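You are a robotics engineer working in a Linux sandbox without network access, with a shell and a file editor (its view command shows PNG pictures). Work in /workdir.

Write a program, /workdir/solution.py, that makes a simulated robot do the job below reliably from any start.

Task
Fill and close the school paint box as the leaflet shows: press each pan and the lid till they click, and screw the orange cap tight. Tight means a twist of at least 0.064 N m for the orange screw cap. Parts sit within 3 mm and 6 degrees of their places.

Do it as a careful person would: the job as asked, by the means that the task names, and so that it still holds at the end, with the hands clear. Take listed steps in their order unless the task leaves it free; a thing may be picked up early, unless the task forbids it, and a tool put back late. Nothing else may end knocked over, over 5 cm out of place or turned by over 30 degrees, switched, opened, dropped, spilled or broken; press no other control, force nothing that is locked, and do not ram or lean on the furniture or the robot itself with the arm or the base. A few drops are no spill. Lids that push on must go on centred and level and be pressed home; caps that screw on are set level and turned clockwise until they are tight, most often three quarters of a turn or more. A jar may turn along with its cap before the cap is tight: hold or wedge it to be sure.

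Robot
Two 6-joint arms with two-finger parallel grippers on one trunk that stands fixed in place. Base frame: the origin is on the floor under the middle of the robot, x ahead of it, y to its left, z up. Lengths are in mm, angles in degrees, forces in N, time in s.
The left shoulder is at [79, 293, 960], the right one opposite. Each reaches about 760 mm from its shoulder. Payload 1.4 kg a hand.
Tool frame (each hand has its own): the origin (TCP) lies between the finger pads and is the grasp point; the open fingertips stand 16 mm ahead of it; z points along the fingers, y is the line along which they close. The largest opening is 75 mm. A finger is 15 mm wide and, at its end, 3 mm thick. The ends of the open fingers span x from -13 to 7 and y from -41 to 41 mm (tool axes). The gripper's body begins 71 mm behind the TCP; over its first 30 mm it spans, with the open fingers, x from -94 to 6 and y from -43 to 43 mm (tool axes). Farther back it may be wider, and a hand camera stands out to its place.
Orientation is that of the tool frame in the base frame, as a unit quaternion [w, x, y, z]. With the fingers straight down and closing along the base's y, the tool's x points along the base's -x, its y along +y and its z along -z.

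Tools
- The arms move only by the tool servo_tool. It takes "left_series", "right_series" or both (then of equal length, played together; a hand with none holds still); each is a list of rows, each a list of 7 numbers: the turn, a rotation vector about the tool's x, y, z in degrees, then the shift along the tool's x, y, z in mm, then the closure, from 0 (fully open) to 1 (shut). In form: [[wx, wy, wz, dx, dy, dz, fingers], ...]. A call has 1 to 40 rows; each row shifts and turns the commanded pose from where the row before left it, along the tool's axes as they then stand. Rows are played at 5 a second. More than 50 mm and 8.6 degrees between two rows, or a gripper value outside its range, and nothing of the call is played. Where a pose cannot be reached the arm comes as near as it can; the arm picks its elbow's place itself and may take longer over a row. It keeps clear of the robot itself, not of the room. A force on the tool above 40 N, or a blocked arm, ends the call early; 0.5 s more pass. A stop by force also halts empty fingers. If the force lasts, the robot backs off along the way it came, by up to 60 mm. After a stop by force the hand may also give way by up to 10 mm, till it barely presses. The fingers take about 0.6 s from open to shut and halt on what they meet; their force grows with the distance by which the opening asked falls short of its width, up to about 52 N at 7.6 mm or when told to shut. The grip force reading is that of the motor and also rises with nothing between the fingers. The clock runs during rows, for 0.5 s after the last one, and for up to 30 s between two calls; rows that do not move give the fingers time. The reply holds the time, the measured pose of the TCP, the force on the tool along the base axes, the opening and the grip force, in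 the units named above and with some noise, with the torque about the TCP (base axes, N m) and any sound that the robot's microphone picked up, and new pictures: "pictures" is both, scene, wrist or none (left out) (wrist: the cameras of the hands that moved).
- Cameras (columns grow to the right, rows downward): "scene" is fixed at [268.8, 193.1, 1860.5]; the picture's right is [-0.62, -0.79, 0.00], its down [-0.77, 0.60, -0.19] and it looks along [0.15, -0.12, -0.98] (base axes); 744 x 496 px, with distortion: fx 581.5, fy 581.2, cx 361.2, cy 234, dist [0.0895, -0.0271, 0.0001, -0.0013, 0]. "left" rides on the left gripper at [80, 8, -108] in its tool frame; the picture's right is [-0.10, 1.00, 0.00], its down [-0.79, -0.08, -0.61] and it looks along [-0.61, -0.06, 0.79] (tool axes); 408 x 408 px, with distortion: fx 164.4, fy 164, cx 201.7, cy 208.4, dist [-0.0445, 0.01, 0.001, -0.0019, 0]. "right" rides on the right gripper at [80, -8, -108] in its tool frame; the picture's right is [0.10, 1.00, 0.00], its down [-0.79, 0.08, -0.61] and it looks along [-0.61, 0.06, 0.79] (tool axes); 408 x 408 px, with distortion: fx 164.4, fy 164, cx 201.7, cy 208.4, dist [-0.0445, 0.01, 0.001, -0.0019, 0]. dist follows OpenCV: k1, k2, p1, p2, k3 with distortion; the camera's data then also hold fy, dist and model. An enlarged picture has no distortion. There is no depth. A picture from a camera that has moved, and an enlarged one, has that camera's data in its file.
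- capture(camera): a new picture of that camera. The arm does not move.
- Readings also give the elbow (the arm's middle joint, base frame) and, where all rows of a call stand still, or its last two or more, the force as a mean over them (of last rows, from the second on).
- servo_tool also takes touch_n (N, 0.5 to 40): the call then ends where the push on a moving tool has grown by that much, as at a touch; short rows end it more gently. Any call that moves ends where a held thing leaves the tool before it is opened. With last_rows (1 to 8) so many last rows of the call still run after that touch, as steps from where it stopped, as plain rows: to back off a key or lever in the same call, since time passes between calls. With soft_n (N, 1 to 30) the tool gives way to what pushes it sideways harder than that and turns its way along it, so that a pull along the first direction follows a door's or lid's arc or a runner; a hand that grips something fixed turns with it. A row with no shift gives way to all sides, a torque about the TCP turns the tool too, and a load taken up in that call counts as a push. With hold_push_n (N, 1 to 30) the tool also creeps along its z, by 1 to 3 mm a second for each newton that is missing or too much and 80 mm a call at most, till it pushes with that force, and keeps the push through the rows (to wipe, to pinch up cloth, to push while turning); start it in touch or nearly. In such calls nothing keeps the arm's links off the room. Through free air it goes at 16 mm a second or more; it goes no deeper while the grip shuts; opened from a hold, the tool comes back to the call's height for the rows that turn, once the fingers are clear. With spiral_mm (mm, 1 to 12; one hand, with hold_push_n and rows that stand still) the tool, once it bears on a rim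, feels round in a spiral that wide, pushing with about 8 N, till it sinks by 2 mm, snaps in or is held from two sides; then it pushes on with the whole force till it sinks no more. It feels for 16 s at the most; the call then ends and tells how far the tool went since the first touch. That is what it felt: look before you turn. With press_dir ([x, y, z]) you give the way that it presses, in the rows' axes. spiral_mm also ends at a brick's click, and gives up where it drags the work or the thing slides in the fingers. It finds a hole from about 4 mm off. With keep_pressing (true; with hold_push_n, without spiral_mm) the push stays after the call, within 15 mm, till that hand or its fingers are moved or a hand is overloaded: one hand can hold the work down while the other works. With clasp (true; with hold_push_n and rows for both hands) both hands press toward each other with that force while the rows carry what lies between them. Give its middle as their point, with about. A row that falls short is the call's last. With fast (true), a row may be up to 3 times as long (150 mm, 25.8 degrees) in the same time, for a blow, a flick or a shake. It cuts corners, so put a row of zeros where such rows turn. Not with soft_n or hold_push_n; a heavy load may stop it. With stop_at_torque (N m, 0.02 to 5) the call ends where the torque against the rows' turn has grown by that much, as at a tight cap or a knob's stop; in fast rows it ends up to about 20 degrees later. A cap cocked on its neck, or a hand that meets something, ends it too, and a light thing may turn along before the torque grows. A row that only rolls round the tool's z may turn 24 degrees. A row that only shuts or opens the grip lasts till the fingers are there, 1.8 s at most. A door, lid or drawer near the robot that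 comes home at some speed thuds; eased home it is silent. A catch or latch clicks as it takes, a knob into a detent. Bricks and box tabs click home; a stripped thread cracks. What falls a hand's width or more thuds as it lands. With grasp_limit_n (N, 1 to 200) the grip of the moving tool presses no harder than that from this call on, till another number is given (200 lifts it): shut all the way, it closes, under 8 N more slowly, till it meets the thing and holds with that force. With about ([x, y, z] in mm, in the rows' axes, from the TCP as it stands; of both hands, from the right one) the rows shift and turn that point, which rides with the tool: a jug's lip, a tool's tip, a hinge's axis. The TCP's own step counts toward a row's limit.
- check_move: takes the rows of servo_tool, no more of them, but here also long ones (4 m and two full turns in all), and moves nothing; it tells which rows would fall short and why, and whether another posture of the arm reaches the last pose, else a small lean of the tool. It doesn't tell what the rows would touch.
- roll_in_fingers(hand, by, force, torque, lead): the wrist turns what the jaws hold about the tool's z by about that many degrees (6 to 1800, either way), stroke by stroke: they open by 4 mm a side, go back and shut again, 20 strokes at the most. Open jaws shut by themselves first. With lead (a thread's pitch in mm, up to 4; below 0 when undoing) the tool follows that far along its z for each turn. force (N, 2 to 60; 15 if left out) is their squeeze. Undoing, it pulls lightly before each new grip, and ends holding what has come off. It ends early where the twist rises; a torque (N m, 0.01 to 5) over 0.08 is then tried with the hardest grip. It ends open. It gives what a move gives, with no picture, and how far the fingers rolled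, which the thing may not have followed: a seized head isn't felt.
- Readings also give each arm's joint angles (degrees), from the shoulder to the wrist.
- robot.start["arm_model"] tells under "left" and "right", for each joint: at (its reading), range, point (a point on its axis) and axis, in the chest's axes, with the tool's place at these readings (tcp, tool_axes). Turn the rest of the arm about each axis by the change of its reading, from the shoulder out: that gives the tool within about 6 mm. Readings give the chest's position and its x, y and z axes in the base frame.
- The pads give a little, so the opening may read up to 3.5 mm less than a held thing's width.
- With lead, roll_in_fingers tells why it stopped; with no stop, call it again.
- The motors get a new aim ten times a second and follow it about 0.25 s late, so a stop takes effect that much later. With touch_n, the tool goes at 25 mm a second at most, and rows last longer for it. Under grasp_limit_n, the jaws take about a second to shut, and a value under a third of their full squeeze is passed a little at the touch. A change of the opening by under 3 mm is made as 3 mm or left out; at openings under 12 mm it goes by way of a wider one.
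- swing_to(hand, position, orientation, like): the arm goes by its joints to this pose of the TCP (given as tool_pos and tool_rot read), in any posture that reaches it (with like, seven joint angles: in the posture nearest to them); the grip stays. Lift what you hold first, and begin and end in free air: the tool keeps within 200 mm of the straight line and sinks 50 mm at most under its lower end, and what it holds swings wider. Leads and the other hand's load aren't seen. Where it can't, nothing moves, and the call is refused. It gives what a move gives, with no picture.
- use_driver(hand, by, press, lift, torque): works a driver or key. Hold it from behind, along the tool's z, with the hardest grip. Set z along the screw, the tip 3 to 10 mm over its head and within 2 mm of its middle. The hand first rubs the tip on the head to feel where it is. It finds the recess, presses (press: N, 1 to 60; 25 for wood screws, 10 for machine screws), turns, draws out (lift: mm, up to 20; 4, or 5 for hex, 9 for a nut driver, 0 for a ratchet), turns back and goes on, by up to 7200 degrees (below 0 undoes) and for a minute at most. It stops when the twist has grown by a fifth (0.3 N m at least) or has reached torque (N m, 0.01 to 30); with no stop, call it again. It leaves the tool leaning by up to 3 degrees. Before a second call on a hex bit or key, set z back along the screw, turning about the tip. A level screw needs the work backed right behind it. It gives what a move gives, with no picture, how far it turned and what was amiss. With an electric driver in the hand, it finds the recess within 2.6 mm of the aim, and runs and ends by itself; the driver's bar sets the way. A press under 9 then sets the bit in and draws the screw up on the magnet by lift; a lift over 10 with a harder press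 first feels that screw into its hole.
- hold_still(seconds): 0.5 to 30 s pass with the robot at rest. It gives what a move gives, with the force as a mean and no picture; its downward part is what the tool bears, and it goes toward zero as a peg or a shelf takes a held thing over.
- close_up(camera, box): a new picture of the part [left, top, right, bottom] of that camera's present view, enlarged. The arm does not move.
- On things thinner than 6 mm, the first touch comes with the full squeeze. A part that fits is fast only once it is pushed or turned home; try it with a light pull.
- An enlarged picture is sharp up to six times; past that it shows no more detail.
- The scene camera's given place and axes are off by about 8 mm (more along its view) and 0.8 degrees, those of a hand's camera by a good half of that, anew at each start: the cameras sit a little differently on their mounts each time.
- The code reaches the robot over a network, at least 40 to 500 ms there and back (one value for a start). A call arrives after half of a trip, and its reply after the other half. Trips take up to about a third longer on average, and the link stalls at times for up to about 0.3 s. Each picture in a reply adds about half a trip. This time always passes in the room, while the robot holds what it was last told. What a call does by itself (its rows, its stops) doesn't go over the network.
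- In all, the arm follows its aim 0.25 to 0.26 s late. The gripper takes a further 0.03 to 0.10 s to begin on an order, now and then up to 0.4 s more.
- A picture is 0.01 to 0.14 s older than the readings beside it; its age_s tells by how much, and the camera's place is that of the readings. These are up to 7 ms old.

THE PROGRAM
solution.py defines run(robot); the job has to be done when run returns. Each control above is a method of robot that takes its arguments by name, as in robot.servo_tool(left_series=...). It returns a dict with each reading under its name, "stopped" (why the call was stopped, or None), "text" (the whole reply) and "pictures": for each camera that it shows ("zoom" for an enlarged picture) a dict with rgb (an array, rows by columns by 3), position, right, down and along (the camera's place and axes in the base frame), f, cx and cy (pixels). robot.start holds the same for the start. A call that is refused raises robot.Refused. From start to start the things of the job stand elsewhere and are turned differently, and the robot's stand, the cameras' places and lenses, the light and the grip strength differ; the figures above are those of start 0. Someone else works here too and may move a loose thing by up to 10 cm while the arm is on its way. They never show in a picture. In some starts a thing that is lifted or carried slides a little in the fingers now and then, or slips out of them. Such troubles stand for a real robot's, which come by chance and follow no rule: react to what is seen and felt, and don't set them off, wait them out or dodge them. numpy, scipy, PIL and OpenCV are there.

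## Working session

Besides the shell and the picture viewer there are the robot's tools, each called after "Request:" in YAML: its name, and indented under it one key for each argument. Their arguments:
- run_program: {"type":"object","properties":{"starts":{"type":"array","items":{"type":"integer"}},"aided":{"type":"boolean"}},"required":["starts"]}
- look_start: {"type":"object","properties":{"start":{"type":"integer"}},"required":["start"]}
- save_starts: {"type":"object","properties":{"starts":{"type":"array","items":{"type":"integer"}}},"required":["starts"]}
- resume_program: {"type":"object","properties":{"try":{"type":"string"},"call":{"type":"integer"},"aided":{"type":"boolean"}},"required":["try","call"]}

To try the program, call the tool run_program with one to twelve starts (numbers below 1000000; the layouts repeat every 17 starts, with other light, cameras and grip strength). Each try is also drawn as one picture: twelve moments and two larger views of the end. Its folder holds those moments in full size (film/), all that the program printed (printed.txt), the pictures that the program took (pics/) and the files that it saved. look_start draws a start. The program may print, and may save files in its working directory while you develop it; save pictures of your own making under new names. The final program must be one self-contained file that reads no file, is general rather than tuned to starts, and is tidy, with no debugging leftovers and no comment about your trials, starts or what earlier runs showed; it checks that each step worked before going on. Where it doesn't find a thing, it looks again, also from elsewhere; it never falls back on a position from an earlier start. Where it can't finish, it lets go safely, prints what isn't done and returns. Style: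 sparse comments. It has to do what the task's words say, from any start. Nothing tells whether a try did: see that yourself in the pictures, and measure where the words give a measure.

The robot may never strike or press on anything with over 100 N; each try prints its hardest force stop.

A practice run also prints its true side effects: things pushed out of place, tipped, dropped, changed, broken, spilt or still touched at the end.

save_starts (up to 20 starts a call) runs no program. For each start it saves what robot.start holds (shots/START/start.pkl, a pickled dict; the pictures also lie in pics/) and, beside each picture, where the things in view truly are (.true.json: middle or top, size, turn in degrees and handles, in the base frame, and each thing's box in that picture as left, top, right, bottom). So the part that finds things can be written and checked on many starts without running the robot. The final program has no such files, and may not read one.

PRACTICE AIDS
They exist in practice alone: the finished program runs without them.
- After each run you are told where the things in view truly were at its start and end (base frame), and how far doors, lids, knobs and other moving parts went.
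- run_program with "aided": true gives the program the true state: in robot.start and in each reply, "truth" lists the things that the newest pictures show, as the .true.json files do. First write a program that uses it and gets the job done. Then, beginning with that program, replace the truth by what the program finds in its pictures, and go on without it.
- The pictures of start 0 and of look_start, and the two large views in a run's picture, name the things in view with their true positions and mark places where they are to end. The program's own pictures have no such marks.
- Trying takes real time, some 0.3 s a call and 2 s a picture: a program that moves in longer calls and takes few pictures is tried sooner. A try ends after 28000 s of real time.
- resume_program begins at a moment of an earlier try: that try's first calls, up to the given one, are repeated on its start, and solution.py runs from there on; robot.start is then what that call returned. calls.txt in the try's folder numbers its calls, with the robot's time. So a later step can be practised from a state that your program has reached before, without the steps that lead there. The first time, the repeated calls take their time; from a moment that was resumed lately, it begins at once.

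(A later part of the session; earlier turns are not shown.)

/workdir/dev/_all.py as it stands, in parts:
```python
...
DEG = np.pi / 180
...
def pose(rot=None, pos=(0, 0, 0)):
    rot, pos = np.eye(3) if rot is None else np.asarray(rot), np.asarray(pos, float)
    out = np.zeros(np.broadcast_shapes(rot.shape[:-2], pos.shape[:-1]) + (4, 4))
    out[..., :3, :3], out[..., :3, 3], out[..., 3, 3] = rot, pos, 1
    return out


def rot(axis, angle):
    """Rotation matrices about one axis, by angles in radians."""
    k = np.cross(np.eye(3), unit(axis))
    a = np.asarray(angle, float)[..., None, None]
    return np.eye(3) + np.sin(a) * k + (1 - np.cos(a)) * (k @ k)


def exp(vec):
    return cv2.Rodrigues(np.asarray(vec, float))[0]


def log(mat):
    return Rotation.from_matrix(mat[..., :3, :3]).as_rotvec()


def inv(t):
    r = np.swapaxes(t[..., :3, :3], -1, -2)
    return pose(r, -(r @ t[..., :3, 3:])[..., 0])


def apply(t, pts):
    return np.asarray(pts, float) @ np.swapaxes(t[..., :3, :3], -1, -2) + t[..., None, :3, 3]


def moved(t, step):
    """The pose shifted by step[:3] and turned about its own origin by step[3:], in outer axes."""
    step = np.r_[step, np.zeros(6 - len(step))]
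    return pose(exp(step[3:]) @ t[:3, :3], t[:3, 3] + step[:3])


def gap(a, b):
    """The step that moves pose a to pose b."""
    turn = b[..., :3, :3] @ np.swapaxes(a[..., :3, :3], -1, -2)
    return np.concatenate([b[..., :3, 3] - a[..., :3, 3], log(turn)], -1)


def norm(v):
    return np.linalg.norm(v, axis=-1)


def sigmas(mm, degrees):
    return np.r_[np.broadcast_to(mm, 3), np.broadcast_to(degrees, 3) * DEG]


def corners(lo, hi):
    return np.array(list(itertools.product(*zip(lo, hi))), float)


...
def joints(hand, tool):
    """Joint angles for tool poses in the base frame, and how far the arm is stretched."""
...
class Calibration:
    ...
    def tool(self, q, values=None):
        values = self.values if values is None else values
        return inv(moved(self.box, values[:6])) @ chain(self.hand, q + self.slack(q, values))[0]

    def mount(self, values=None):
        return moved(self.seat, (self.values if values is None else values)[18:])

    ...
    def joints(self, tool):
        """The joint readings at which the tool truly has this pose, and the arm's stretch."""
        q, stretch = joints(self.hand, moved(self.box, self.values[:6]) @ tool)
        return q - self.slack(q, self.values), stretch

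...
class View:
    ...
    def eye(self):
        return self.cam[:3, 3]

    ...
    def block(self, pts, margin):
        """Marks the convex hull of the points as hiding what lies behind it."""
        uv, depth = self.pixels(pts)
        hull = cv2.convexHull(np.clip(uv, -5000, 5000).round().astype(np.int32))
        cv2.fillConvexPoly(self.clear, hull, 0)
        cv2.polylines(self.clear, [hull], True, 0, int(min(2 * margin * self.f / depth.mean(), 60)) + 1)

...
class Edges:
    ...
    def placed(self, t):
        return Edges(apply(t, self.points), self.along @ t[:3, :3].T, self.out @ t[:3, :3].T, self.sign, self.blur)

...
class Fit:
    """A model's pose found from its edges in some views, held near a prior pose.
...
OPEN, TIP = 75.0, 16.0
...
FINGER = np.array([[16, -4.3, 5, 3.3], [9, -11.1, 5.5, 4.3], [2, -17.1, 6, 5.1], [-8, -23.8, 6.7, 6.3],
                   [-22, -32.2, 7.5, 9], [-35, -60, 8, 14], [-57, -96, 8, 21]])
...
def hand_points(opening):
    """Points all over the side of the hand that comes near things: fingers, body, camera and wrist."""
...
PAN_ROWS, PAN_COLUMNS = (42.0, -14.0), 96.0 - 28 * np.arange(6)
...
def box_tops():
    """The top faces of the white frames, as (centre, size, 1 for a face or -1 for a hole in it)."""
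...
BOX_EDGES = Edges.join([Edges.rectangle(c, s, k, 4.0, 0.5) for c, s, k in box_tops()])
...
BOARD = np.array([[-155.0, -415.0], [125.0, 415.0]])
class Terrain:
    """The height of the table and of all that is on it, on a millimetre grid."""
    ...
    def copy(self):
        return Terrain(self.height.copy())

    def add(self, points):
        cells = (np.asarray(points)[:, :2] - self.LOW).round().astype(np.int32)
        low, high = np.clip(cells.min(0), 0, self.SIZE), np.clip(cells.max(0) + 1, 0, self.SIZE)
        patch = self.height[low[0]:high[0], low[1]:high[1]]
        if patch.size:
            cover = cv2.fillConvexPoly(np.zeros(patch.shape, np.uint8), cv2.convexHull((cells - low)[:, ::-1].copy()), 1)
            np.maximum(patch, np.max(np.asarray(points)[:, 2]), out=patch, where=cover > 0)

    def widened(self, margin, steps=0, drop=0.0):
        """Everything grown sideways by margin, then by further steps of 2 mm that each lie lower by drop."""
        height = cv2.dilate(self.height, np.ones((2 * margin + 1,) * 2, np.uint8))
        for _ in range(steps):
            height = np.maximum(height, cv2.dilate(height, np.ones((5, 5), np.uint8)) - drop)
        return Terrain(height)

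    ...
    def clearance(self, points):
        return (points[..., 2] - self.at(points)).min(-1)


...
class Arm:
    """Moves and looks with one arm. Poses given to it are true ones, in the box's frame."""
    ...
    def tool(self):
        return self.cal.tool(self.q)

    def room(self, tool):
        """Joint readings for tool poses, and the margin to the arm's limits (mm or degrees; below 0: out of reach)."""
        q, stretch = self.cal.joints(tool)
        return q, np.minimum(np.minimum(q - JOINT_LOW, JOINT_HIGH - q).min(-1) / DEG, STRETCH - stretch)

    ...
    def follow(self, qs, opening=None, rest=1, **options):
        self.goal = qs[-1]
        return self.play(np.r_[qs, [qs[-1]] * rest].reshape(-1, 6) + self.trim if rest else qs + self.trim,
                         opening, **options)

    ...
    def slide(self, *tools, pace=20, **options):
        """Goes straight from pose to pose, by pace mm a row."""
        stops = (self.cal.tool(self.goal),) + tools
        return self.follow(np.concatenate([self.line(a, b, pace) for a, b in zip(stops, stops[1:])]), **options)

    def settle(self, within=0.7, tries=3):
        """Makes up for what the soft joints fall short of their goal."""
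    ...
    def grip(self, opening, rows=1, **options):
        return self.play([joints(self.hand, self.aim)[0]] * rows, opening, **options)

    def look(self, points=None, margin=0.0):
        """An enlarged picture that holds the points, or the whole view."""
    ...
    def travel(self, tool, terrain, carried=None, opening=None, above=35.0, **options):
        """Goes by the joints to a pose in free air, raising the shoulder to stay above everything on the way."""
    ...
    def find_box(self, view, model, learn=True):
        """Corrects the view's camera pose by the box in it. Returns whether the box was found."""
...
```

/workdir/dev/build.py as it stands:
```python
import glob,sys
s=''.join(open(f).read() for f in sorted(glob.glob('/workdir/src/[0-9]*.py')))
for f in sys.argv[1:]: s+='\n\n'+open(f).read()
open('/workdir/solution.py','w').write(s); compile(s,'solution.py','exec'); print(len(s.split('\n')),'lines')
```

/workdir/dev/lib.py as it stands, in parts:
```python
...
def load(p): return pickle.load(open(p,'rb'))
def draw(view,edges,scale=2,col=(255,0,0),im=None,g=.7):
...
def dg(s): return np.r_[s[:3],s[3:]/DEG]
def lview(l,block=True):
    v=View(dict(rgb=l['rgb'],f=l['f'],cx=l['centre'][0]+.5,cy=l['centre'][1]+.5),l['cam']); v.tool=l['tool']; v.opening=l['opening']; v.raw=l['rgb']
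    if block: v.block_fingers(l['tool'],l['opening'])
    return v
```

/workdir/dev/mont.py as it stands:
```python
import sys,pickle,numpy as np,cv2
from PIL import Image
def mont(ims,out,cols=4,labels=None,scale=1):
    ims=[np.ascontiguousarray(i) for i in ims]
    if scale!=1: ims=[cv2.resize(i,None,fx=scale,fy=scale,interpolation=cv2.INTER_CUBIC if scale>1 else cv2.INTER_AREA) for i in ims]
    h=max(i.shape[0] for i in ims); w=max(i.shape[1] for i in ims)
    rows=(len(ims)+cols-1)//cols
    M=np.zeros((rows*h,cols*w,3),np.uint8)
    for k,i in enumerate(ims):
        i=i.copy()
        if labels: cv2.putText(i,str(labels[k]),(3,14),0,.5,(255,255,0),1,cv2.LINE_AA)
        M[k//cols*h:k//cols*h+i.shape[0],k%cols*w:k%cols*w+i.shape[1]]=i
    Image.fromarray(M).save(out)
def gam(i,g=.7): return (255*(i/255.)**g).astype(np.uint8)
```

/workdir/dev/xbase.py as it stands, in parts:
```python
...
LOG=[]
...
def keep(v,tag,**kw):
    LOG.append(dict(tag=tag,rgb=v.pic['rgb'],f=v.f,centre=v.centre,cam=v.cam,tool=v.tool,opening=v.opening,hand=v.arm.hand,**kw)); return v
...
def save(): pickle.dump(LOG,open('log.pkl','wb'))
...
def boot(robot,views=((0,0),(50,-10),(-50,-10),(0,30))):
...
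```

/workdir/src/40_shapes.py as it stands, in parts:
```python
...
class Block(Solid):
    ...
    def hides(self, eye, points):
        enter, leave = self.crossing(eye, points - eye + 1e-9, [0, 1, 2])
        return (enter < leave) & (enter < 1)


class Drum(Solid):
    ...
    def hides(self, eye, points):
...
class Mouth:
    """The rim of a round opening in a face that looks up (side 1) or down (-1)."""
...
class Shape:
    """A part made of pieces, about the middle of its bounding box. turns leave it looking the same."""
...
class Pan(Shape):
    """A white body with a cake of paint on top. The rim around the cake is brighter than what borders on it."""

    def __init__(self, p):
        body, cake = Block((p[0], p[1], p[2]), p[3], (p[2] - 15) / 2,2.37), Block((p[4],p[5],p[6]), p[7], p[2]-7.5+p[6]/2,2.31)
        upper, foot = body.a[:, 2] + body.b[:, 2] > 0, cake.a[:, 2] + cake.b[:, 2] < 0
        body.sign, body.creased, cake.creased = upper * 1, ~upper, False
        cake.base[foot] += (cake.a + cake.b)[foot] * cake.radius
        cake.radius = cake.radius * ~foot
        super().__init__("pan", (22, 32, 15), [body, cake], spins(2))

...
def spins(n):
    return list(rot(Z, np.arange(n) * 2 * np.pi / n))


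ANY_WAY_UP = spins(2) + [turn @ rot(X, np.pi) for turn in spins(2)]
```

```bash
cd /workdir && python - <<'E'
s=open('src/40_shapes.py').read()
s=s.replace('''    def __init__(self, p):
        body, cake = Block((p[0], p[1], p[2]), p[3], (p[2] - 15) / 2,2.37), Block((p[4],p[5],p[6]), p[7], p[2]-7.5+p[6]/2,2.31)
''','''    def __init__(self):
        body, cake = Block((22, 32, 13.5), 1.2, -0.75), Block((19.6, 29.6, 1.5), 0.7, 6.75)
''')
s+='''PAN = Pan()
WELL = Shape("well", (34, 34, 25.3), [Block((34, 34, 18), 3.9, -3.65), Drum(24, 7.3, 0.3, 9), Mouth(21.3, 12.65, 1)], spins(4))
DABBER = Shape("dabber", (36, 26, 18), [Block((36, 26, 18), 2.8)], ANY_WAY_UP)
ERASER = Shape("eraser", (40, 18, 15), [Block((40, 18, 15), 2)], ANY_WAY_UP)
'''
open('src/40_shapes.py','w').write(s)
E
cat > src/55_grasp.py <<'E'


# ---------------------------------------------------------------- ways to hold a part

PAD = np.array([(x, 0, z) for z in np.arange(TIP - 0.5, 3, -1.0) for x in np.arange(-16, 6, 1.0)
                if np.interp(-z, -FINGER[:, 0], FINGER[:, 1]) < x < 5])
NIP = np.array([0, 0, TIP - 4.5])
TURN_STEP = 7.5


class Grasps:
    """Tool poses in a part's frame that pinch its body, with the width held and a cost for a poor hold."""

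    def __init__(self, body):
        rows = []
        for axis, side in itertools.product(range(3), (1, -1)):
            close, u, v = np.roll(np.eye(3), -axis, 0)
            flat = body.half - 0.5 * np.max(body.radius)
            spots = [0 * X] + [way * k for way in (u, v, -u, -v) for k in abs(way) @ flat - np.arange(1, 8, 1.5) if k > 0.7]
            for angle in np.arange(0, 360, TURN_STEP) * DEG:
                ahead = rot(close, angle) @ u
                turn = np.c_[np.cross(side * close, ahead), side * close, ahead]
                for spot in spots:
                    pad = (PAD - NIP) @ turn.T + spot
                    touch = np.clip((flat - abs(pad)).min(1) / 2 + 0.5, 0, 1)
                    middle = touch @ pad / touch.sum()
                    cost = 3 * max(0, 1 - touch.sum() / 90) + norm(middle[:2]) / 8
                    rows.append((pose(turn, body.centre + spot - turn @ NIP), 2 * body.half[axis], cost))
        self.tools, self.widths, self.costs = map(np.array, zip(*rows))
E
cat >> dev/xbase.py <<'E'
_play=Arm.play
def _p(self,qs,opening=None,**o):
    r=_play(self,qs,opening,**o)
    ex=[l for l in self.heard.split('\n') if not l.startswith(('time','left_','right_','chest','left joints','right joints'))]
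    if r or any(k in self.heard for k in ('click','thud','crack','sound')): print('  !!',self.hand,r,ex)
    return r
Arm.play=_p
PANS="white yellow orange red pink purple blue teal green brown grey black".split()
def box_terrain():
    t=Terrain(); t.add(corners((*BOARD[0],0),(*BOARD[1],0))); t.add(corners((155,-200,0),(260,200,250)))
    t.add(corners((-75,-120,0),(75,120,10)))
    for sx in(-1,1):
        t.add(corners((sx*72,-120,0),(sx*75,120,12))); t.add(corners((-75,sx*117,0),(75,sx*120,12)))
    for c,s,k in box_tops():
        if k>0: t.add(corners(np.r_[c[:2]-s/2,0],np.r_[c[:2]+s/2,c[2]]))
    return t
def tpose(t,O): return pose(rot(Z,t['yaw']*DEG),np.array(t['centre'])-O+[0,0,.5])
E
cat > dev/x2.py <<'E'
G=Grasps(PAN.pieces[0])
def feas(a,T,ter,extra):
    tools=T@G.tools; cost=np.full(len(tools),np.inf)
    k=np.where(tools[:,2,2]<-.6)[0]; q,m=a.room(tools[k]); k,m=k[m>0],m[m>0]
    for w in np.unique(G.widths[k]):
        s=G.widths[k]==w; c=ter.clearance(apply(tools[k[s]],hand_points(w+extra)))
        cost[k[s]]=np.where(c>1,np.exp(-(c-1)/1.5)*2+np.exp(-m[s]/5)*2+(1+tools[k[s],2,2])*2,np.inf)
    return cost
def up(T,h): return moved(T,Z*h)
def F(a): return np.array(a.reply[a.hand+'_wrist_force'])
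def run(robot):
    T,O,arms,ter0,park=boot(robot,((0,0),(50,-10),(-50,-10),(0,30),(30,20),(-30,20)))
    poses={n:tpose(T[n+' paint pan'],O) for n in PANS if n+' paint pan' in T}; placed=[]
    a=arms['right']
    def terr(skip):
        t=box_terrain()
        for n,p in poses.items():
            if n!=skip: t.add(apply(p,PAN.corners))
        return t
    for i,n in enumerate(PANS):
        if n not in poses or T[n+' paint pan']['tilt']>3: continue
        if len(placed)>=5: break
        goal=pose(rot(Z,np.pi/2),(PAN_ROWS[i//6],PAN_COLUMNS[i%6],12.5)); t=terr(n)
        c0=feas(a,poses[n],t.widened(3),12)+G.costs
        cs=[c0+feas(a,goal@pose(s),t,3) for s in PAN.turns]; j,k=np.unravel_index(np.argmin(cs),np.shape(cs))
        if not np.isfinite(cs[j][k]): print(n,'no direct'); continue
        goal=goal@pose(PAN.turns[j]); g=G.tools[k]; w=G.widths[k]
        print('==',n,'w',w,'cost',round(cs[j][k],2),round(G.costs[k],2),'tilt',round(np.arccos(-g[2,2])/DEG),'g',g[:3,3],'t',a.reply['time'])
        P=poses[n]; a.travel(up(P@g,30),terr(None).widened(8),opening=w+12)
        v=keep(a.look(P[:3,3],32),'pre')
        f=Fit(PAN.edges,[v],P,sigmas((5,5,1.5),(1,1,5)),(6,4,3,2,1,.7)); print(' pre',round(f.share,2),dg(gap(P,f.pose)),'miss',dg(gap(a.tool,up(P@g,30))))
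        if f.share<.5: continue
        P=f.pose; a.slide(up(P@g,12),P@g,pace=12); print(' down',dg(gap(a.tool,P@g))); a.settle(); print(' settled',dg(gap(a.tool,P@g)))
        v=keep(a.look(P[:3,3],32),'at'); f=Fit(PAN.edges,[v],P,sigmas((2,2,1.5),(1,1,2)),(3,2,1,.7)); print(' at',round(f.share,2),dg(gap(P,f.pose))); P=f.pose
        a.grip(0,grasp_limit_n=30); H=inv(a.tool)@P; print(' grip',a.opening,a.reply['right_gripper_force'])
        a.slide(up(a.cal.tool(a.goal),35))
        def inhand(H,tag,sd=sigmas(2,4)):
            v=keep(a.look((a.tool@H)[:3,3],28),tag); v.cam=a.cal.mount()
            f=Fit(PAN.edges,[v],H,sd,(3,2,1,.7)); print(' ',tag,round(f.share,2),f.count,dg(gap(H,f.pose)),'sd',np.sqrt(np.diag(f.spread))[:3]); LOG[-1]['fit']=v.tool@f.pose; return f.pose
        H=inhand(H,'hand'); print('  H-g',dg(gap(inv(g),H)))
        t=terr(n); a.travel(up(goal,22)@inv(H),t.widened(8),apply(H,PAN.corners),above=20)
        def model(v,Tb):
            e=BOX_EDGES; hid=PAN.hides(v.tool@H,v.eye,e.points)
            for m in placed: hid|=PAN.hides(poses[m],v.eye,e.points)
            return e[~hid]
        def where(tag):
            v=a.look(goal[:3,3],75); v.block(apply(v.tool@H,PAN.corners),1.5); ok=a.find_box(v,model); keep(v,tag)
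            e=gap(v.tool@H,goal); print(' ',tag,ok,round(v.fit.share,2),v.fit.count,'corr',dg(gap(a.tool,v.tool))[:3],'err',dg(e),'F',F(a)); return v,e
        where('high'); H=inhand(H,'hand2',sigmas(1,2))
        target=up(goal,7.5)@inv(H); a.slide(target,pace=10); a.settle(.5)
        for it in range(4):
            v,e=where('low')
            if norm(e[:2])<.5: break
            fix=gap(v.tool,up(goal,7.5)@inv(H)); a.trim=a.trim+a.cal.joints(moved(a.tool,fix))[0]-a.cal.joints(a.tool)[0]; a.follow([a.goal])
        a.slide(up(a.cal.tool(a.goal),-7.5),pace=4); where('in')
        base=a.trim.copy()
        for force in (4,8,12,16,20,25,30):
            a.trim=base+a.load(-force*Z,goal[:3,3]); r=a.follow([a.goal]); print('   push',force,F(a),dg(gap(a.tool@H,goal)))
            if r or 'click' in a.heard: break
        a.trim=base*0; a.follow([a.goal]); H=inhand(H,'hand3'); where('pressed')
        a.grip(w+3); print(' open',a.opening); a.slide(up(a.cal.tool(a.goal),30),pace=10)
        v=a.look(goal[:3,3],60); H=pose(None,(0,0,-500)); poses[n]=goal; placed.append(n); ok=a.find_box(v,model); keep(v,'after')
        f=Fit(PAN.edges,[v],goal,sigmas(2,4),(3,2,1,.7)); print(' after',ok,round(f.share,2),dg(gap(goal,f.pose)))
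    park(a); save()
E
python dev/build.py dev/xbase.py dev/x2.py && python - <<'E'
import sys,time; sys.path.insert(0,'dev')
from lib import *
t=time.time(); G=Grasps(PAN.pieces[0]); print(len(G.tools),time.time()-t)
E
```

```text
1069 lines
5280 0.5379230976104736
```

Request:
run_program:
  starts: [15]
  aided: true

```text
start 15: the program ran to its end; ended at 236 s after 226 calls; force stops 0; side effects: none; picture: runs/009_start15/film.png
truly, at the start (base frame, mm): paint brush middle [351.0, 270.0, 764.0], turned -90.0 degrees; yellow dabber middle [292.0, 376.0, 761.0], turned -177.0 degrees; green eraser middle [273.0, 166.0, 759.0], turned 13.0 degrees; square water well middle [272.0, 107.0, 764.0], turned 38.0 degrees; white paint pan middle [260.0, -408.0, 755.0], turned 72.0 degrees; yellow paint pan middle [363.0, -329.0, 759.0], turned -36.0 degrees; orange paint pan middle [521.0, -237.0, 759.0], turned 8.0 degrees; red paint pan middle [362.0, -273.0, 759.0], turned 171.0 degrees; pink paint pan middle [491.0, -424.0, 759.0], turned -113.0 degrees; purple paint pan middle [344.0, -396.0, 759.0], turned -18.0 degrees; blue paint pan middle [474.0, -252.0, 759.0], turned 79.0 degrees; teal paint pan middle [530.0, -319.0, 759.0], turned 28.0 degrees; green paint pan middle [278.0, -274.0, 759.0], turned 97.0 degrees; brown paint pan middle [454.0, -187.0, 759.0], turned 53.0 degrees; grey paint pan middle [455.0, -369.0, 759.0], turned -30.0 degrees; black paint pan middle [254.0, -349.0, 747.0], turned -11.0 degrees
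truly, at the end (base frame, mm): paint brush middle [351.0, 270.0, 764.0], turned -90.0 degrees; yellow dabber middle [292.0, 376.0, 761.0], turned -177.0 degrees; green eraser middle [273.0, 166.0, 759.0], turned 13.0 degrees; square water well middle [272.0, 107.0, 764.0], turned 38.0 degrees; white paint pan middle [260.0, -408.0, 755.0], turned 75.0 degrees; yellow paint pan middle [363.0, -329.0, 759.0], turned -36.0 degrees; orange paint pan middle [463.0, 26.0, 766.0], turned -91.0 degrees; red paint pan middle [463.0, -2.0, 766.0], turned -91.0 degrees; pink paint pan middle [466.0, -38.0, 772.0], turned -91.0 degrees; purple paint pan middle [344.0, -396.0, 759.0], turned -18.0 degrees; blue paint pan middle [408.0, 87.0, 769.0], turned 89.0 degrees; teal paint pan middle [530.0, -319.0, 759.0], turned 28.0 degrees; green paint pan middle [398.0, 25.0, 775.0], turned -177.0 degrees; brown paint pan middle [454.0, -187.0, 759.0], turned 53.0 degrees; grey paint pan middle [455.0, -369.0, 759.0], turned -30.0 degrees; black paint pan middle [254.0, -349.0, 747.0], turned -11.0 degrees
7.65 -1.23 -0.43  0.17]
  hand3 0.99 41 [-0.    0.02 -0.28 -0.48  0.31  0.21] sd [0.41 0.29 0.67]
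  pressed False 0.41 199 corr [0.18 0.11 0.03] err [-0.03 -4.3  -8.06 -0.92 -0.75  0.33] F [2.9 3.  2.3]
 open 34.9
 after False 0.56 [-2.17  1.49  0.68  0.1   0.78 -0.46]
== teal w 32.0 cost 3.02 1.18 tilt 7 g [-1.5  0.  15.8] t 193.4
 pre 0.46 [ 1.37 -0.17 -0.54 -0.04 -0.03 -0.2 ] miss [ 2.31  4.46 -2.11  1.62 -0.65 -0.25]
== green w 22.0 cost 2.53 1.18 tilt 8 g [ 0.   1.5 15.8] t 198.3
 pre 0.66 [ 2.6   1.83 -0.13 -0.09 -0.01  0.08] miss [ 2.81  6.36 -2.11  1.57 -1.08 -0.07]
 down [ 1.88  7.23 -7.62  1.56 -0.66  0.02]
 settled [ 0.54  0.27  1.54  0.15 -0.1  -0.09]
 at 0.09 [ 0.69 -0.51 -0.3  -0.14  0.18  1.06]
 grip 14.4 27.3
  hand 0.38 36 [-0.17 -1.86 -0.46 -1.24 -5.09  0.03] sd [0.95 0.61 1.33]
  H-g [-0.48 -1.52 -1.75 -1.58 -4.68 -0.81]
  high False 0.14 298 corr [ 0.53  0.01 -0.18] err [  3.93   6.43 -14.68   1.32  -0.86  -0.08] F [-5.7 -4.  -0.4]
  hand2 0.41 36 [ 0.09 -0.09 -0.15 -0.25 -0.54  0.18] sd [0.5  0.39 0.72]
  low False 0.72 287 corr [-0.1  -0.14  0.08] err [ 0.86  0.55 -7.76  0.08 -0.17 -0.38] F [ 0.6 -0.1  2.8]
  low False 0.71 292 corr [ 0.09 -0.11  0.14] err [ 0.17  0.73 -7.72  0.07 -0.2   0.02] F [-1.6 -1.9  3.6]
  low False 0.72 290 corr [ 0.27 -0.11 -0.04] err [ 0.57  0.11 -7.57 -0.04 -0.05 -0.05] F [-0.1 -2.1  3.6]
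  low False 0.71 290 corr [ 0.2   0.02 -0.01] err [ 0.43  0.07 -7.6  -0.06 -0.03 -0.05] F [-0.5  0.1  3.4]
  in False 0.71 290 corr [ 0.14 -0.04  0.01] err [ 0.48  0.02 -7.33 -0.14  0.04 -0.03] F [0.7 1.3 5.6]
   push 4 [1.4 0.  9.8] [ 0.32  0.28 -6.42 -0.18  0.07 -0.06]
   push 8 [ 1.3  0.  13.4] [-0.3   0.26 -3.44 -0.41  0.18  0.04]
   push 12 [-0.2 -1.2 16. ] [-0.11  0.44 -2.96 -0.52  0.29 -0.08]
   push 16 [-5.1 -4.9 20.1] [-0.27  0.82 -2.22 -0.18  0.07 -0.06]
   push 20 [ 0.2 -0.8 25.1] [ 0.23  0.31 -2.12 -0.19  0.07  0.17]
   push 25 [-1.9 -2.5 28.1] [ 0.44  1.13 -0.93 -0.07  0.07  0.28]
  !! right stopped in row 2 (right hand): the arm was blocked; the commanded pose is now the measured one ['stops so far: 4', 'stopped in row 2 (right hand): the arm was blocked; the commanded pose is now the measured one']
   push 30 [-2.8 -2.6  5.2] [ 8.21  5.19 -4.78  0.49 -1.97  0.22]
  hand3 0.45 39 [-0.78 -0.9   0.26  0.32 -2.16 -0.93] sd [0.68 0.42 1.  ]
  pressed True 0.76 252 corr [ 3.13  0.29 -1.27] err [ 3.64  5.66 -3.54  0.81  0.3  -0.94] F [1.2 0.6 4.4]
 open 25.2
 after False 0.47 [-1.25 -0.64 -0.36  0.47  5.32 -0.59]
```

```bash
cd /workdir && head -110 runs/009_start15/printed.txt | cut -c1-220
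```

```text
left fingers True [ 3.59  0.44 -5.95  0.08 -0.07 -0.02]
right fingers True [-3.52  1.44  1.67 -0.04 -0.09 -0.05]
left True 0.92 [-1.06  1.75 -1.14  0.02  0.17  2.03]
left True 0.94 [ 1.07  0.54 -0.19  0.33 -0.1  -0.02]
left True 0.9 [-1.23 -2.14  0.06 -0.11  0.06 -0.25]
left True 0.88 [-1.93 -0.2  -0.46 -0.15  0.12  0.02]
left True 0.89 [-1.17 -0.96  0.11 -0.07  0.08 -0.1 ]
left True 0.9 [ 0.37  0.65 -0.34  0.12  0.08  0.19]
right True 0.99 [ 4.49 -6.04  0.46 -1.67  0.3   2.62]
right False 0.64 [-0.85  0.05  0.52  0.23 -0.32  0.3 ]
right True 0.99 [-2.01 -0.06 -0.17  0.15  0.41  0.04]
right True 0.99 [-1.49  1.87  0.23  0.2   0.16  0.  ]
right True 0.99 [-0.25 -0.02 -0.46 -0.04  0.01 -0.07]
right True 0.99 [-1.04  0.58  0.51  0.05  0.1   0.14]
yellow no direct
== orange w 22.0 cost 3.59 1.23 tilt 15 g [ 0.   -2.98 15.51] t 52.1
 pre 0.99 [ 0.19  0.97 -1.09 -0.54 -0.06  0.25] miss [ 0.57  0.66 -0.04  0.17  0.24  0.09]
 down [-1.41  1.1  -3.38 -0.37  0.21  0.02]
 settled [ 0.21 -0.51  0.12 -0.1  -0.02  0.08]
 at 0.88 [-0.45  1.29 -0.2  -0.2   0.01  0.04]
 grip 21.1 29.5
  hand 0.99 32 [ 0.75  0.1   0.31 -0.28  0.05  0.3 ] sd [0.5  0.5  0.78]
  H-g [-0.59  0.15  0.18 -0.24 -0.05  0.18]
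  high True 0.99 331 corr [ 0.42 -1.05  0.11] err [ -1.28   1.98 -24.53  -0.26  -0.12   0.02] F [-0.7 -1.1 -1. ]
  hand2 0.92 32 [ 0.02 -0.04  0.05 -0.08 -0.04 -0.09] sd [0.38 0.34 0.6 ]
  low True 0.99 298 corr [ 0.78 -1.16 -0.01] err [-0.49  2.02 -5.52  0.2   0.15  0.18] F [-2.  -0.8 -0.3]
  low True 0.99 312 corr [ 0.67 -1.05  0.09] err [-1.29  0.15 -9.85  0.09  0.31  0.13] F [-1.7 -1.2 -0.2]
  low True 0.98 299 corr [ 0.1  -0.33 -0.03] err [ 1.15 -0.26 -6.   -0.16 -0.2   0.  ] F [ 0.4 -0.3  0. ]
  low True 0.98 310 corr [ 0.17 -0.17 -0.12] err [ 0.15 -1.08 -9.12 -0.19 -0.13  0.03] F [-0.4 -0.9  1. ]
  in True 0.98 292 corr [ 0.4  -0.27  0.26] err [ 0.02 -0.33 -1.22  0.04  0.02 -0.14] F [-1.1 -1.1 -0.3]
   push 4 [-1.5 -0.8  5.1] [ 0.86 -0.48 -0.13  0.17 -0.12 -0.23]
   push 8 [-5.4 -4.2  8.3] [ 0.92  0.43  0.48  0.16 -0.35 -0.11]
   push 12 [-0.2 -0.3 11.2] [ 1.97 -0.12  0.74  0.06 -0.12 -0.25]
   push 16 [-1.3 -0.6 15.9] [ 2.25 -0.27  1.6   0.29 -0.47 -0.21]
   push 20 [-0.2 -1.2 19. ] [ 2.74  0.43  3.33  0.31 -0.8  -0.32]
   push 25 [-1.6 -1.6 23. ] [ 4.21  1.24  4.84  0.42 -1.03 -0.3 ]
   push 30 [-0.9 -1.1 28.3] [ 7.03  2.85 10.74  1.02 -1.82 -0.44]
  !! right stopped in row 1 (right hand): the arm was blocked; the commanded pose is now the measured one ['stops so far: 1', 'stopped in row 1 (right hand): the arm was blocked; the commanded pose is now the measured on
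  hand3 0.71 32 [ 0.1  -0.03 -2.05 -0.48 -3.46 -0.21] sd [0.76 0.6  1.07]
  pressed True 0.98 290 corr [ 0.76 -0.26 -1.14] err [ 0.36 -0.05 -1.86 -0.21  3.07 -0.36] F [-0.3  0.2 -0.9]
 open 25.1
 after True 0.89 [-0.13 -0.    0.22 -0.36  0.27  0.23]
== red w 32.0 cost 3.15 1.23 tilt 15 g [ 2.98  0.   15.51] t 88.0
 pre 0.99 [-5.26 -0.92 -0.73 -0.01  0.41 -0.37] miss [ 4.53  3.27  4.72  1.05 -1.53 -0.12]
 down [ 4.4   3.16  2.02  0.75 -1.34 -0.18]
 settled [ 1.6  -0.29  1.31 -0.   -0.27 -0.08]
 at 0.86 [ 0.18  1.36 -0.42 -0.11  0.22  0.17]
 grip 31.1 29.2
  hand 0.98 39 [-0.01 -0.59  0.1  -0.65 -0.03 -0.32] sd [0.46 0.31 0.73]
  H-g [-0.55  0.16 -0.05 -0.43  0.13 -0.46]
  high True 0.97 302 corr [0.85 0.11 0.45] err [  5.13   3.91 -12.4    1.11  -1.45   0.3 ] F [-0.3  0.1  0.1]
  hand2 0.97 39 [ 0.17 -0.01 -0.29 -0.08  0.15  0.1 ] sd [0.37 0.25 0.57]
  low True 0.97 302 corr [0.19 0.18 0.26] err [ 0.07 -0.4  -2.33  0.11 -0.02 -0.2 ] F [ 2.   1.1 -0.7]
  in True 0.98 302 corr [0.37 0.23 0.26] err [-0.37 -0.78 -1.48 -0.05  0.17 -0.19] F [ 0.4  0.3 -0.1]
   push 4 [1.  0.6 5.2] [ 0.44 -0.36  0.28 -0.09  0.11 -0.37]
   push 8 [0.8 0.1 8.5] [ 0.87 -0.33  0.8   0.07 -0.07 -0.23]
   push 12 [ 2.6  1.4 11.7] [ 0.88  0.18  1.39  0.07 -0.05 -0.39]
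   push 16 [ 4.   2.4 14.9] [ 1.63  1.27  3.08  0.08 -0.22 -0.32]
   push 20 [ 1.6  1.5 19. ] [ 2.84  0.31  3.51  0.32 -0.28 -0.49]
   push 25 [ 1.1  0.  23.7] [ 5.09  1.44  6.02  0.57 -0.84 -0.48]
   push 30 [-0.1  0.8 27.6] [ 6.11  3.25  9.4   0.64 -1.25 -0.46]
  hand3 0.67 39 [ 2.28  0.21 -3.12 -0.5   2.19 -0.04] sd [0.66 0.39 0.98]
  pressed True 0.96 293 corr [ 1.02 -0.02  0.39] err [ 0.19  2.05 -1.69  2.06 -0.62 -0.39] F [1.5 1.5 2.7]
 open 38.4
 after False 0.32 [ 0.18 -0.   -0.78  9.05  0.05 -0.27]
== pink w 32.0 cost 2.56 1.18 tilt 7 g [ 1.5  0.  15.8] t 118.9
 pre 0.51 [-3.9   4.94  0.34 -0.03 -0.04 -0.57] miss [ 5.61  2.33  7.07  0.64 -1.85  0.01]
 down [ 3.62  3.94  1.65  0.62 -1.34 -0.3 ]
 settled [-0.02 -0.92 -0.42 -0.22 -0.14  0.08]
 at 0.42 [ 0.76  2.58 -0.31  0.08 -0.05  0.11]
 grip 30.9 29.5
  hand 0.37 45 [-0.29 -0.57 -0.64 -0.18 -0.05 -0.23] sd [0.68 0.37 1.28]
  H-g [-1.99  0.9   1.14 -0.28  0.08 -0.27]
  high False 0.17 319 corr [ 0.2  -0.02  0.06] err [  5.76   2.09 -12.95   0.54  -1.18  -0.28] F [-7.1 -5.3  1. ]
  hand2 0.42 45 [ 0.01 -0.   -0.03  0.07  0.11  0.02] sd [0.42 0.21 0.79]
  low False 0.11 329 corr [-0.03  0.14 -0.07] err [ 1.63  1.11 -7.26  0.18 -0.27  0.32] F [-1.8 -0.7  3.1]
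  low False 0.09 343 corr [-0.09  0.3  -0.2 ] err [-0.45 -0.87 -7.03 -0.09  0.21  0.14] F [-3.5 -2.9  2.6]
  low False 0.09 350 corr [-0.13  0.22 -0.21] err [-0.52 -0.81 -7.24 -0.16  0.29  0.15] F [0.7 0.1 3.3]
  low False 0.1 349 corr [-0.17  0.1  -0.06] err [-0.73 -0.67 -7.26 -0.11  0.11  0.08] F [-2.  -0.1  1.7]
  in False 0.13 348 corr [-0.22  0.15 -0.11] err [-0.77 -0.52 -6.93 -0.15  0.12 -0.03] F [1.  1.3 5.5]
   push 4 [-5.8 -5.   8.8] [ 0.15 -1.56 -5.93 -0.1   0.   -0.42]
   push 8 [ 0.5  0.8 12.4] [ 0.1  -0.76 -5.44 -0.1  -0.16 -0.43]
   push 12 [ 0.7 -0.1 16.5] [ 0.64 -0.77 -4.94 -0.1  -0.32 -0.44]
   push 16 [-0.8  0.6 20.2] [ 1.01 -0.91 -4.37 -0.26 -0.16 -0.43]
   push 20 [-0.5  0.1 23.9] [ 1.29 -0.83 -3.59 -0.34 -0.08 -0.43]
   push 25 [-3.1 -1.3 28.4] [ 3.77 -0.28 -0.06 -0.02 -0.72 -0.47]
  !! right stopped in row 2 (right hand): the arm was blocked; the commanded pose is now the measured one ['stops so far: 2', 'stopped in row 2 (right hand): the arm was blocked; the commanded pose is now the measured on
   push 30 [3.9 2.9 3.1] [ 2.47  1.41 -5.37  0.71 -0.32 -0.35]
  hand3 0.39 45 [-1.29 -0.04  1.34  0.59  4.   -0.12] sd [0.71 0.23 1.12]
  pressed False 0.2 310 corr [ 0.06  0.2  -0.12] err [ 2.34 -0.67 -3.99  4.59  0.38 -0.41] F [1.7 0.8 3.8]
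 open 35.1
 after False 0.28 [ 1.12 -0.28  0.02  0.6   0.23 -0.32]
== purple w 32.0 cost 2.17 1.09 tilt 0 g [-0.   0.  15.9] t 156.1
 pre 0.46 [-2.16 -2.96 -0.09 -0.01  0.03  0.4 ] miss [ 3.38 -0.62 12.5  -0.78 -0.89 -0.32]
== blue w 32.0 cost 3.36 1.23 tilt 15 g [-2.98  0.   15.51] t 160.1
 pre 0.99 [-4.    0.05 -0.78 -0.52  0.18  0.24] miss [ 2.32 -0.3  10.99 -0.31 -0.65  0.28]
 down [ 0.35 -0.79  6.02 -0.41 -0.36 -0.03]
 settled [ 1.95  0.25  1.32 -0.02 -0.49  0.13]
 at 0.94 [ 0.31 -0.73 -0.25 -0.19  0.27  0.06]
 grip 30.9 29.7
  hand 0.99 41 [-0.06  0.41 -0.82 -0.11  0.14 -0.29] sd [0.43 0.3  0.69]
  H-g [ 0.92  0.15  0.52 -0.42  0.45 -0.14]
  high False 0.38 206 corr [-0.15  0.63  0.12] err [  4.81  -1.54 -15.2   -0.79  -0.88  -0.23] F [-4.4 -5.4  0.9]
  hand2 0.99 41 [ 0.11  0.01 -0.13 -0.1   0.07 -0.05] sd [0.34 0.23 0.56]
  low False 0.18 200 corr [0.24 0.3  0.42] err [ 1.31 -1.67 -8.3  -0.26 -0.19  0.31] F [-0.7 -0.4  2.5]
  low False 0.19 200 corr [0.33 0.34 0.15] err [ 0.77 -1.41 -8.34 -0.3   0.03  0.24] F [0.2 1.5 3.6]
  low False 0.19 201 corr [0.14 0.38 0.12] err [-0.34 -1.25 -8.16 -0.01  0.07 -0.44] F [-0.2  1.4  3.6]
  low False 0.18 201 corr [0.14 0.36 0.07] err [-0.34 -1.12 -8.11  0.02  0.08 -0.34] F [-1.8  1.8  4. ]
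  in False 0.18 201 corr [0.17 0.41 0.05] err [-0.63 -1.09 -7.78 -0.54  0.35  0.17] F [-1.5 -0.1  6.1]
   push 4 [ 0.3  1.4 11. ] [-0.41 -0.48 -7.12 -0.5   0.17  0.02]
```

View /workdir/runs/009_start15/film.png

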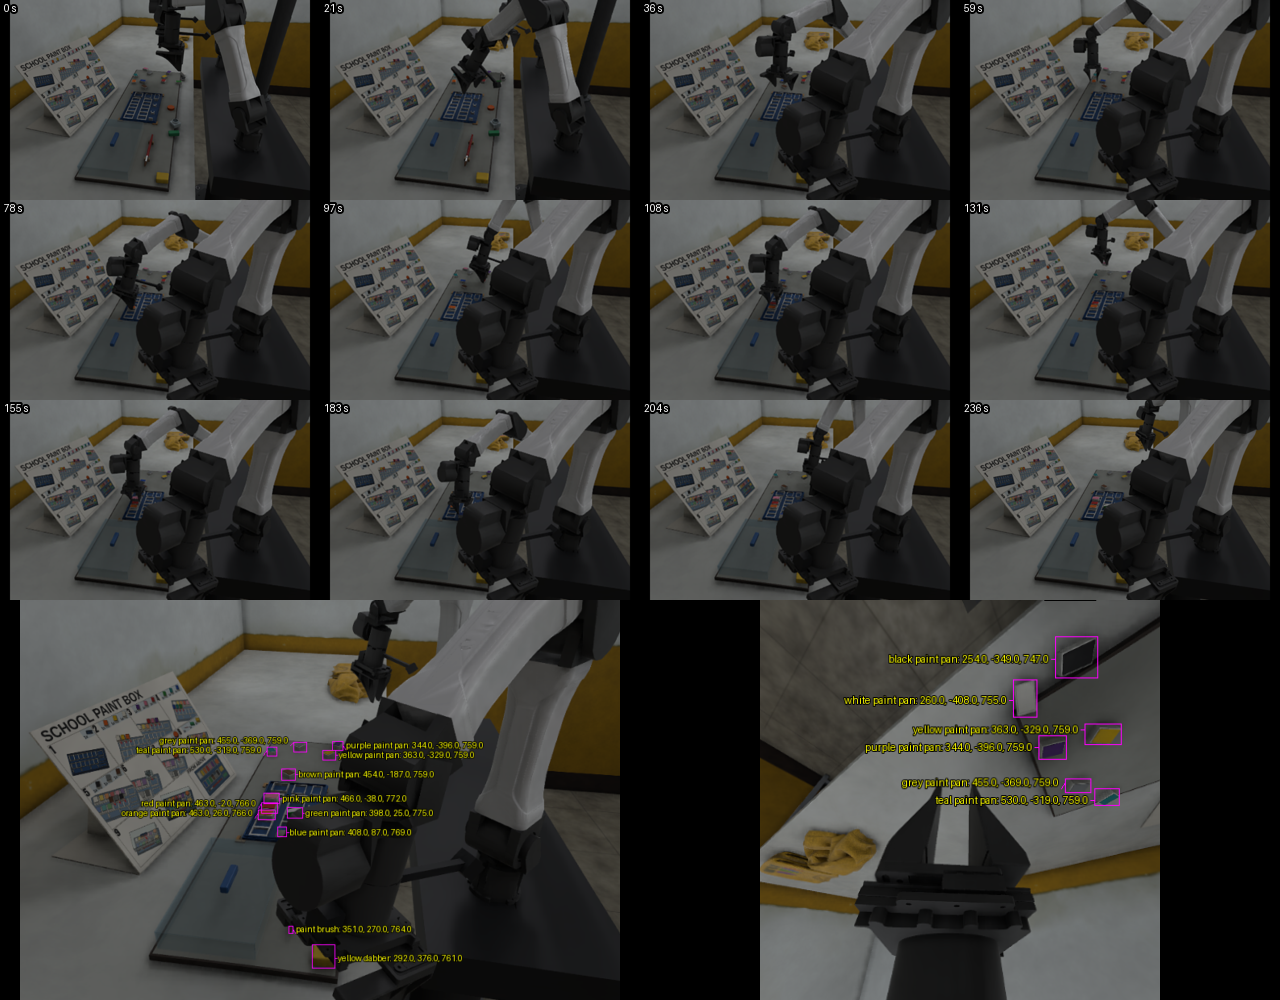

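```bash
cd /workdir && cat > dev/v3.py <<'E'
from lib import *
L=load(sys.argv[1]+'/log.pkl'); a,b=int(sys.argv[2]),int(sys.argv[3])
L=L[a:b]; ims=[]
for l in L:
    v=lview(l); ims.append(draw(v,BOX_EDGES if l['tag'] in('high','low','in','pressed','after') else None,1))
mont(ims,'pics/a.png',4,[l['tag'] for l in L])
E
python dev/v3.py runs/009_start15 8 24; cat runs/006_start15/printed.txt | cut -c1-200 | head -40
```

```text
l n 13 cmd [400. 330. 900.] err [0.5 0.2 1.9] [ 0.4 -0.1  0.1] F [-1.3, -0.3, -0.8] [0.0, 0.01, 0.01] w 75.0 0.0  t 5.7 
l n 1 cmd [400. 330. 900.] err [ 0.5 -0.2  1.1] [ 0.  -0.1  0.1] F [0.7, 0.8, 0.7] [0.02, -0.02, -0.01] w 0.0 38.6  t 7.7 
l n 13 cmd [400. 330. 900.] err [ 1.   0.  -1.7] [ 0.   0.4 -0.1] F [1.6, -0.3, 0.8] [0.0, 0.02, -0.02] w 75.0 0.1  t 11.7 
l n 1 cmd [400. 330. 900.] err [-0.2 -0.3 -0.8] [-0.   0.3 -0.2] F [0.5, -0.4, 0.8] [0.0, -0.03, -0.01] w 25.9 0.1  t 13.5 
l n 1 cmd [400. 330. 900.] err [-0.3 -0.1 -0.8] [ 0.1  0.3 -0.1] F [-0.2, 0.6, 0.0] [0.03, 0.0, 0.05] w 0.0 38.7  t 15.3 
l n 7 cmd [400. 330. 900.] err [-0.4  0.3 -0.2] [ 0.1 -0.2  0.4] F [-1.6, 0.2, -0.2] [0.0, -0.01, 0.01] w 26.0 0.0  t 18.1 
l n 13 cmd [400. 330. 900.] err [ 0.7  0.3 -1.8] [-0.   0.3  0.4] F [0.4, 0.2, -0.4] [-0.03, -0.01, 0.02] w 26.0 0.0  t 22.1 
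l n 6 cmd [400. 330. 900.] err [-0.2  0.2 -2.1] [-0.1  0.3  0.2] F [-0.4, 0.0, -0.6] [0.03, 0.0, 0.03] w 26.0 0.0  t 24.7 
l n 10 cmd [420. 200. 880.] err [-0.8  1.4 -0.4] [-0.1  0.   0.1] F [-3.0, 1.2, -0.7] [-0.02, -0.06, 0.0] w 0.0 38.7  t 27.5 
l n 3 cmd [420. 200. 800.] err [1.9 0.8 3.7] [-0.1 -0.2  0.1] F [0.4, -0.1, 2.6] [-0.02, 0.0, -0.01] w 0.0 39.1  t 29.1 
l n 1 cmd [420. 200. 780.] err [ 1.7  0.4 23. ] [-0.1 -0.3  0. ] F [1.4, 0.7, 11.7] [0.03, 0.03, 0.0] w 0.0 38.8  t 30.2 
    [13.8, 40.9, 0.0, 90.3, 48.5, 89.9, 13.8]
l n 1 cmd [420. 200. 772.] err [ 1.7  0.7 30.6] [-0.1 -0.3  0.1] F [0.1, -0.6, 14.5] [0.04, 0.07, 0.0] w 0.0 38.5  t 31.4 
    [13.7, 40.9, 0.0, 90.4, 48.4, 89.9, 13.8]
l n 1 cmd [420. 200. 768.] err [ 1.8  0.3 34.2] [-0.1 -0.3  0.1] F [1.0, 0.2, 16.7] [0.05, 0.1, 0.02] w 0.0 39.0  t 32.7 
    [13.7, 40.9, 0.0, 90.4, 48.4, 89.9, 13.8]
l n 1 cmd [420. 200. 765.] err [ 1.7  0.1 37.1] [-0.1 -0.3  0. ] F [-0.1, 0.1, 17.4] [0.08, 0.12, 0.0] w 0.0 38.4  t 33.9 
    [13.8, 40.9, 0.0, 90.4, 48.4, 89.9, 13.8]
l n 1 cmd [420. 200. 762.] err [ 1.7  0.1 40. ] [-0.2 -0.3  0. ] F [-0.3, 0.0, 19.2] [0.1, 0.08, 0.03] w 0.0 38.3  t 35.1 
    [13.8, 41.0, 0.0, 90.4, 48.3, 89.9, 13.8]
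l n 1 cmd [420. 200. 759.] err [ 1.7  0.1 42.8] [-0.2 -0.3  0. ] F [0.3, 1.3, 20.6] [0.03, 0.1, 0.03] w 0.0 38.2  t 36.4 
    [13.8, 41.0, 0.0, 90.4, 48.3, 89.9, 13.8]
l n 1 cmd [420. 200. 756.] err [ 1.7  0.1 45.7] [-0.2 -0.3  0. ] F [-1.2, 0.3, 21.7] [0.06, 0.09, -0.01] w 0.0 38.7  t 37.6 
    [13.8, 41.0, 0.0, 90.4, 48.3, 89.9, 13.8]
l n 1 cmd [420. 200. 753.] err [ 1.7  0.4 48.7] [-0.2 -0.3  0.1] F [-1.0, 1.2, 23.4] [0.02, 0.12, 0.02] w 0.0 38.6  t 38.9 
    [13.8, 41.0, 0.0, 90.5, 48.2, 89.9, 13.8]
l n 1 cmd [420. 200. 750.] err [ 1.8  0.6 51.5] [-0.3 -0.2  0.1] F [-1.3, 0.9, 24.7] [0.05, 0.09, -0.01] w 0.0 38.4  t 40.1 
    [13.7, 41.0, 0.0, 90.5, 48.2, 89.8, 13.8]
l n 1 cmd [420. 200. 747.] err [ 1.8  0.5 54.4] [-0.3 -0.2  0.1] F [-2.1, 1.5, 25.1] [0.1, 0.12, 0.03] w 0.0 38.3  t 41.3 
    [13.7, 41.0, 0.0, 90.5, 48.2, 89.7, 13.7]
l n 1 cmd [420. 200. 744.] err [ 1.8  0.3 57.2] [-0.3 -0.2  0. ] F [-3.1, 1.7, 26.9] [0.1, 0.0, 0.02] w 0.0 38.5  t 42.5 
    [13.7, 41.1, 0.0, 90.5, 48.2, 89.7, 13.8]
l n 1 cmd [420. 200. 741.] err [ 1.9  0.4 59.8] [-0.5 -0.2  0.1] F [-3.5, 2.7, 28.4] [0.07, 0.07, 0.02] w 0.0 38.7  t 43.8 
    [13.6, 41.1, 0.0, 90.4, 48.2, 89.6, 13.7]
l n 1 cmd [420. 200. 738.] err [ 1.9  0.3 62.7] [-0.5 -0.1  0. ] F [-3.8, 1.8, 29.2] [0.08, 0.03, 0.04] w 0.0 38.3  t 45.0 
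    [13.6, 41.2, 0.0, 90.4, 48.2, 89.6, 13.7]
l n 1 cmd [420. 200. 750.] err [ 1.9  0.3 51.2] [-0.5 -0.1  0. ] F [0.4, 0.6, 24.3] [0.04, 0.17, -0.01] w 0.0 38.5  t 46.2 
    [13.6, 41.1, 0.0, 90.4, 48.3, 89.5, 13.7]
l n 1 cmd [420. 200. 762.] err [ 1.8  0.2 39.9] [-0.6 -0.3  0. ] F [1.4, 0.2, 18.8] [0.06, 0.16, -0.04] w 0.0 37.9  t 47.5 
    [13.6, 40.9, 0.0, 90.6, 48.1, 89.5, 13.7]
```

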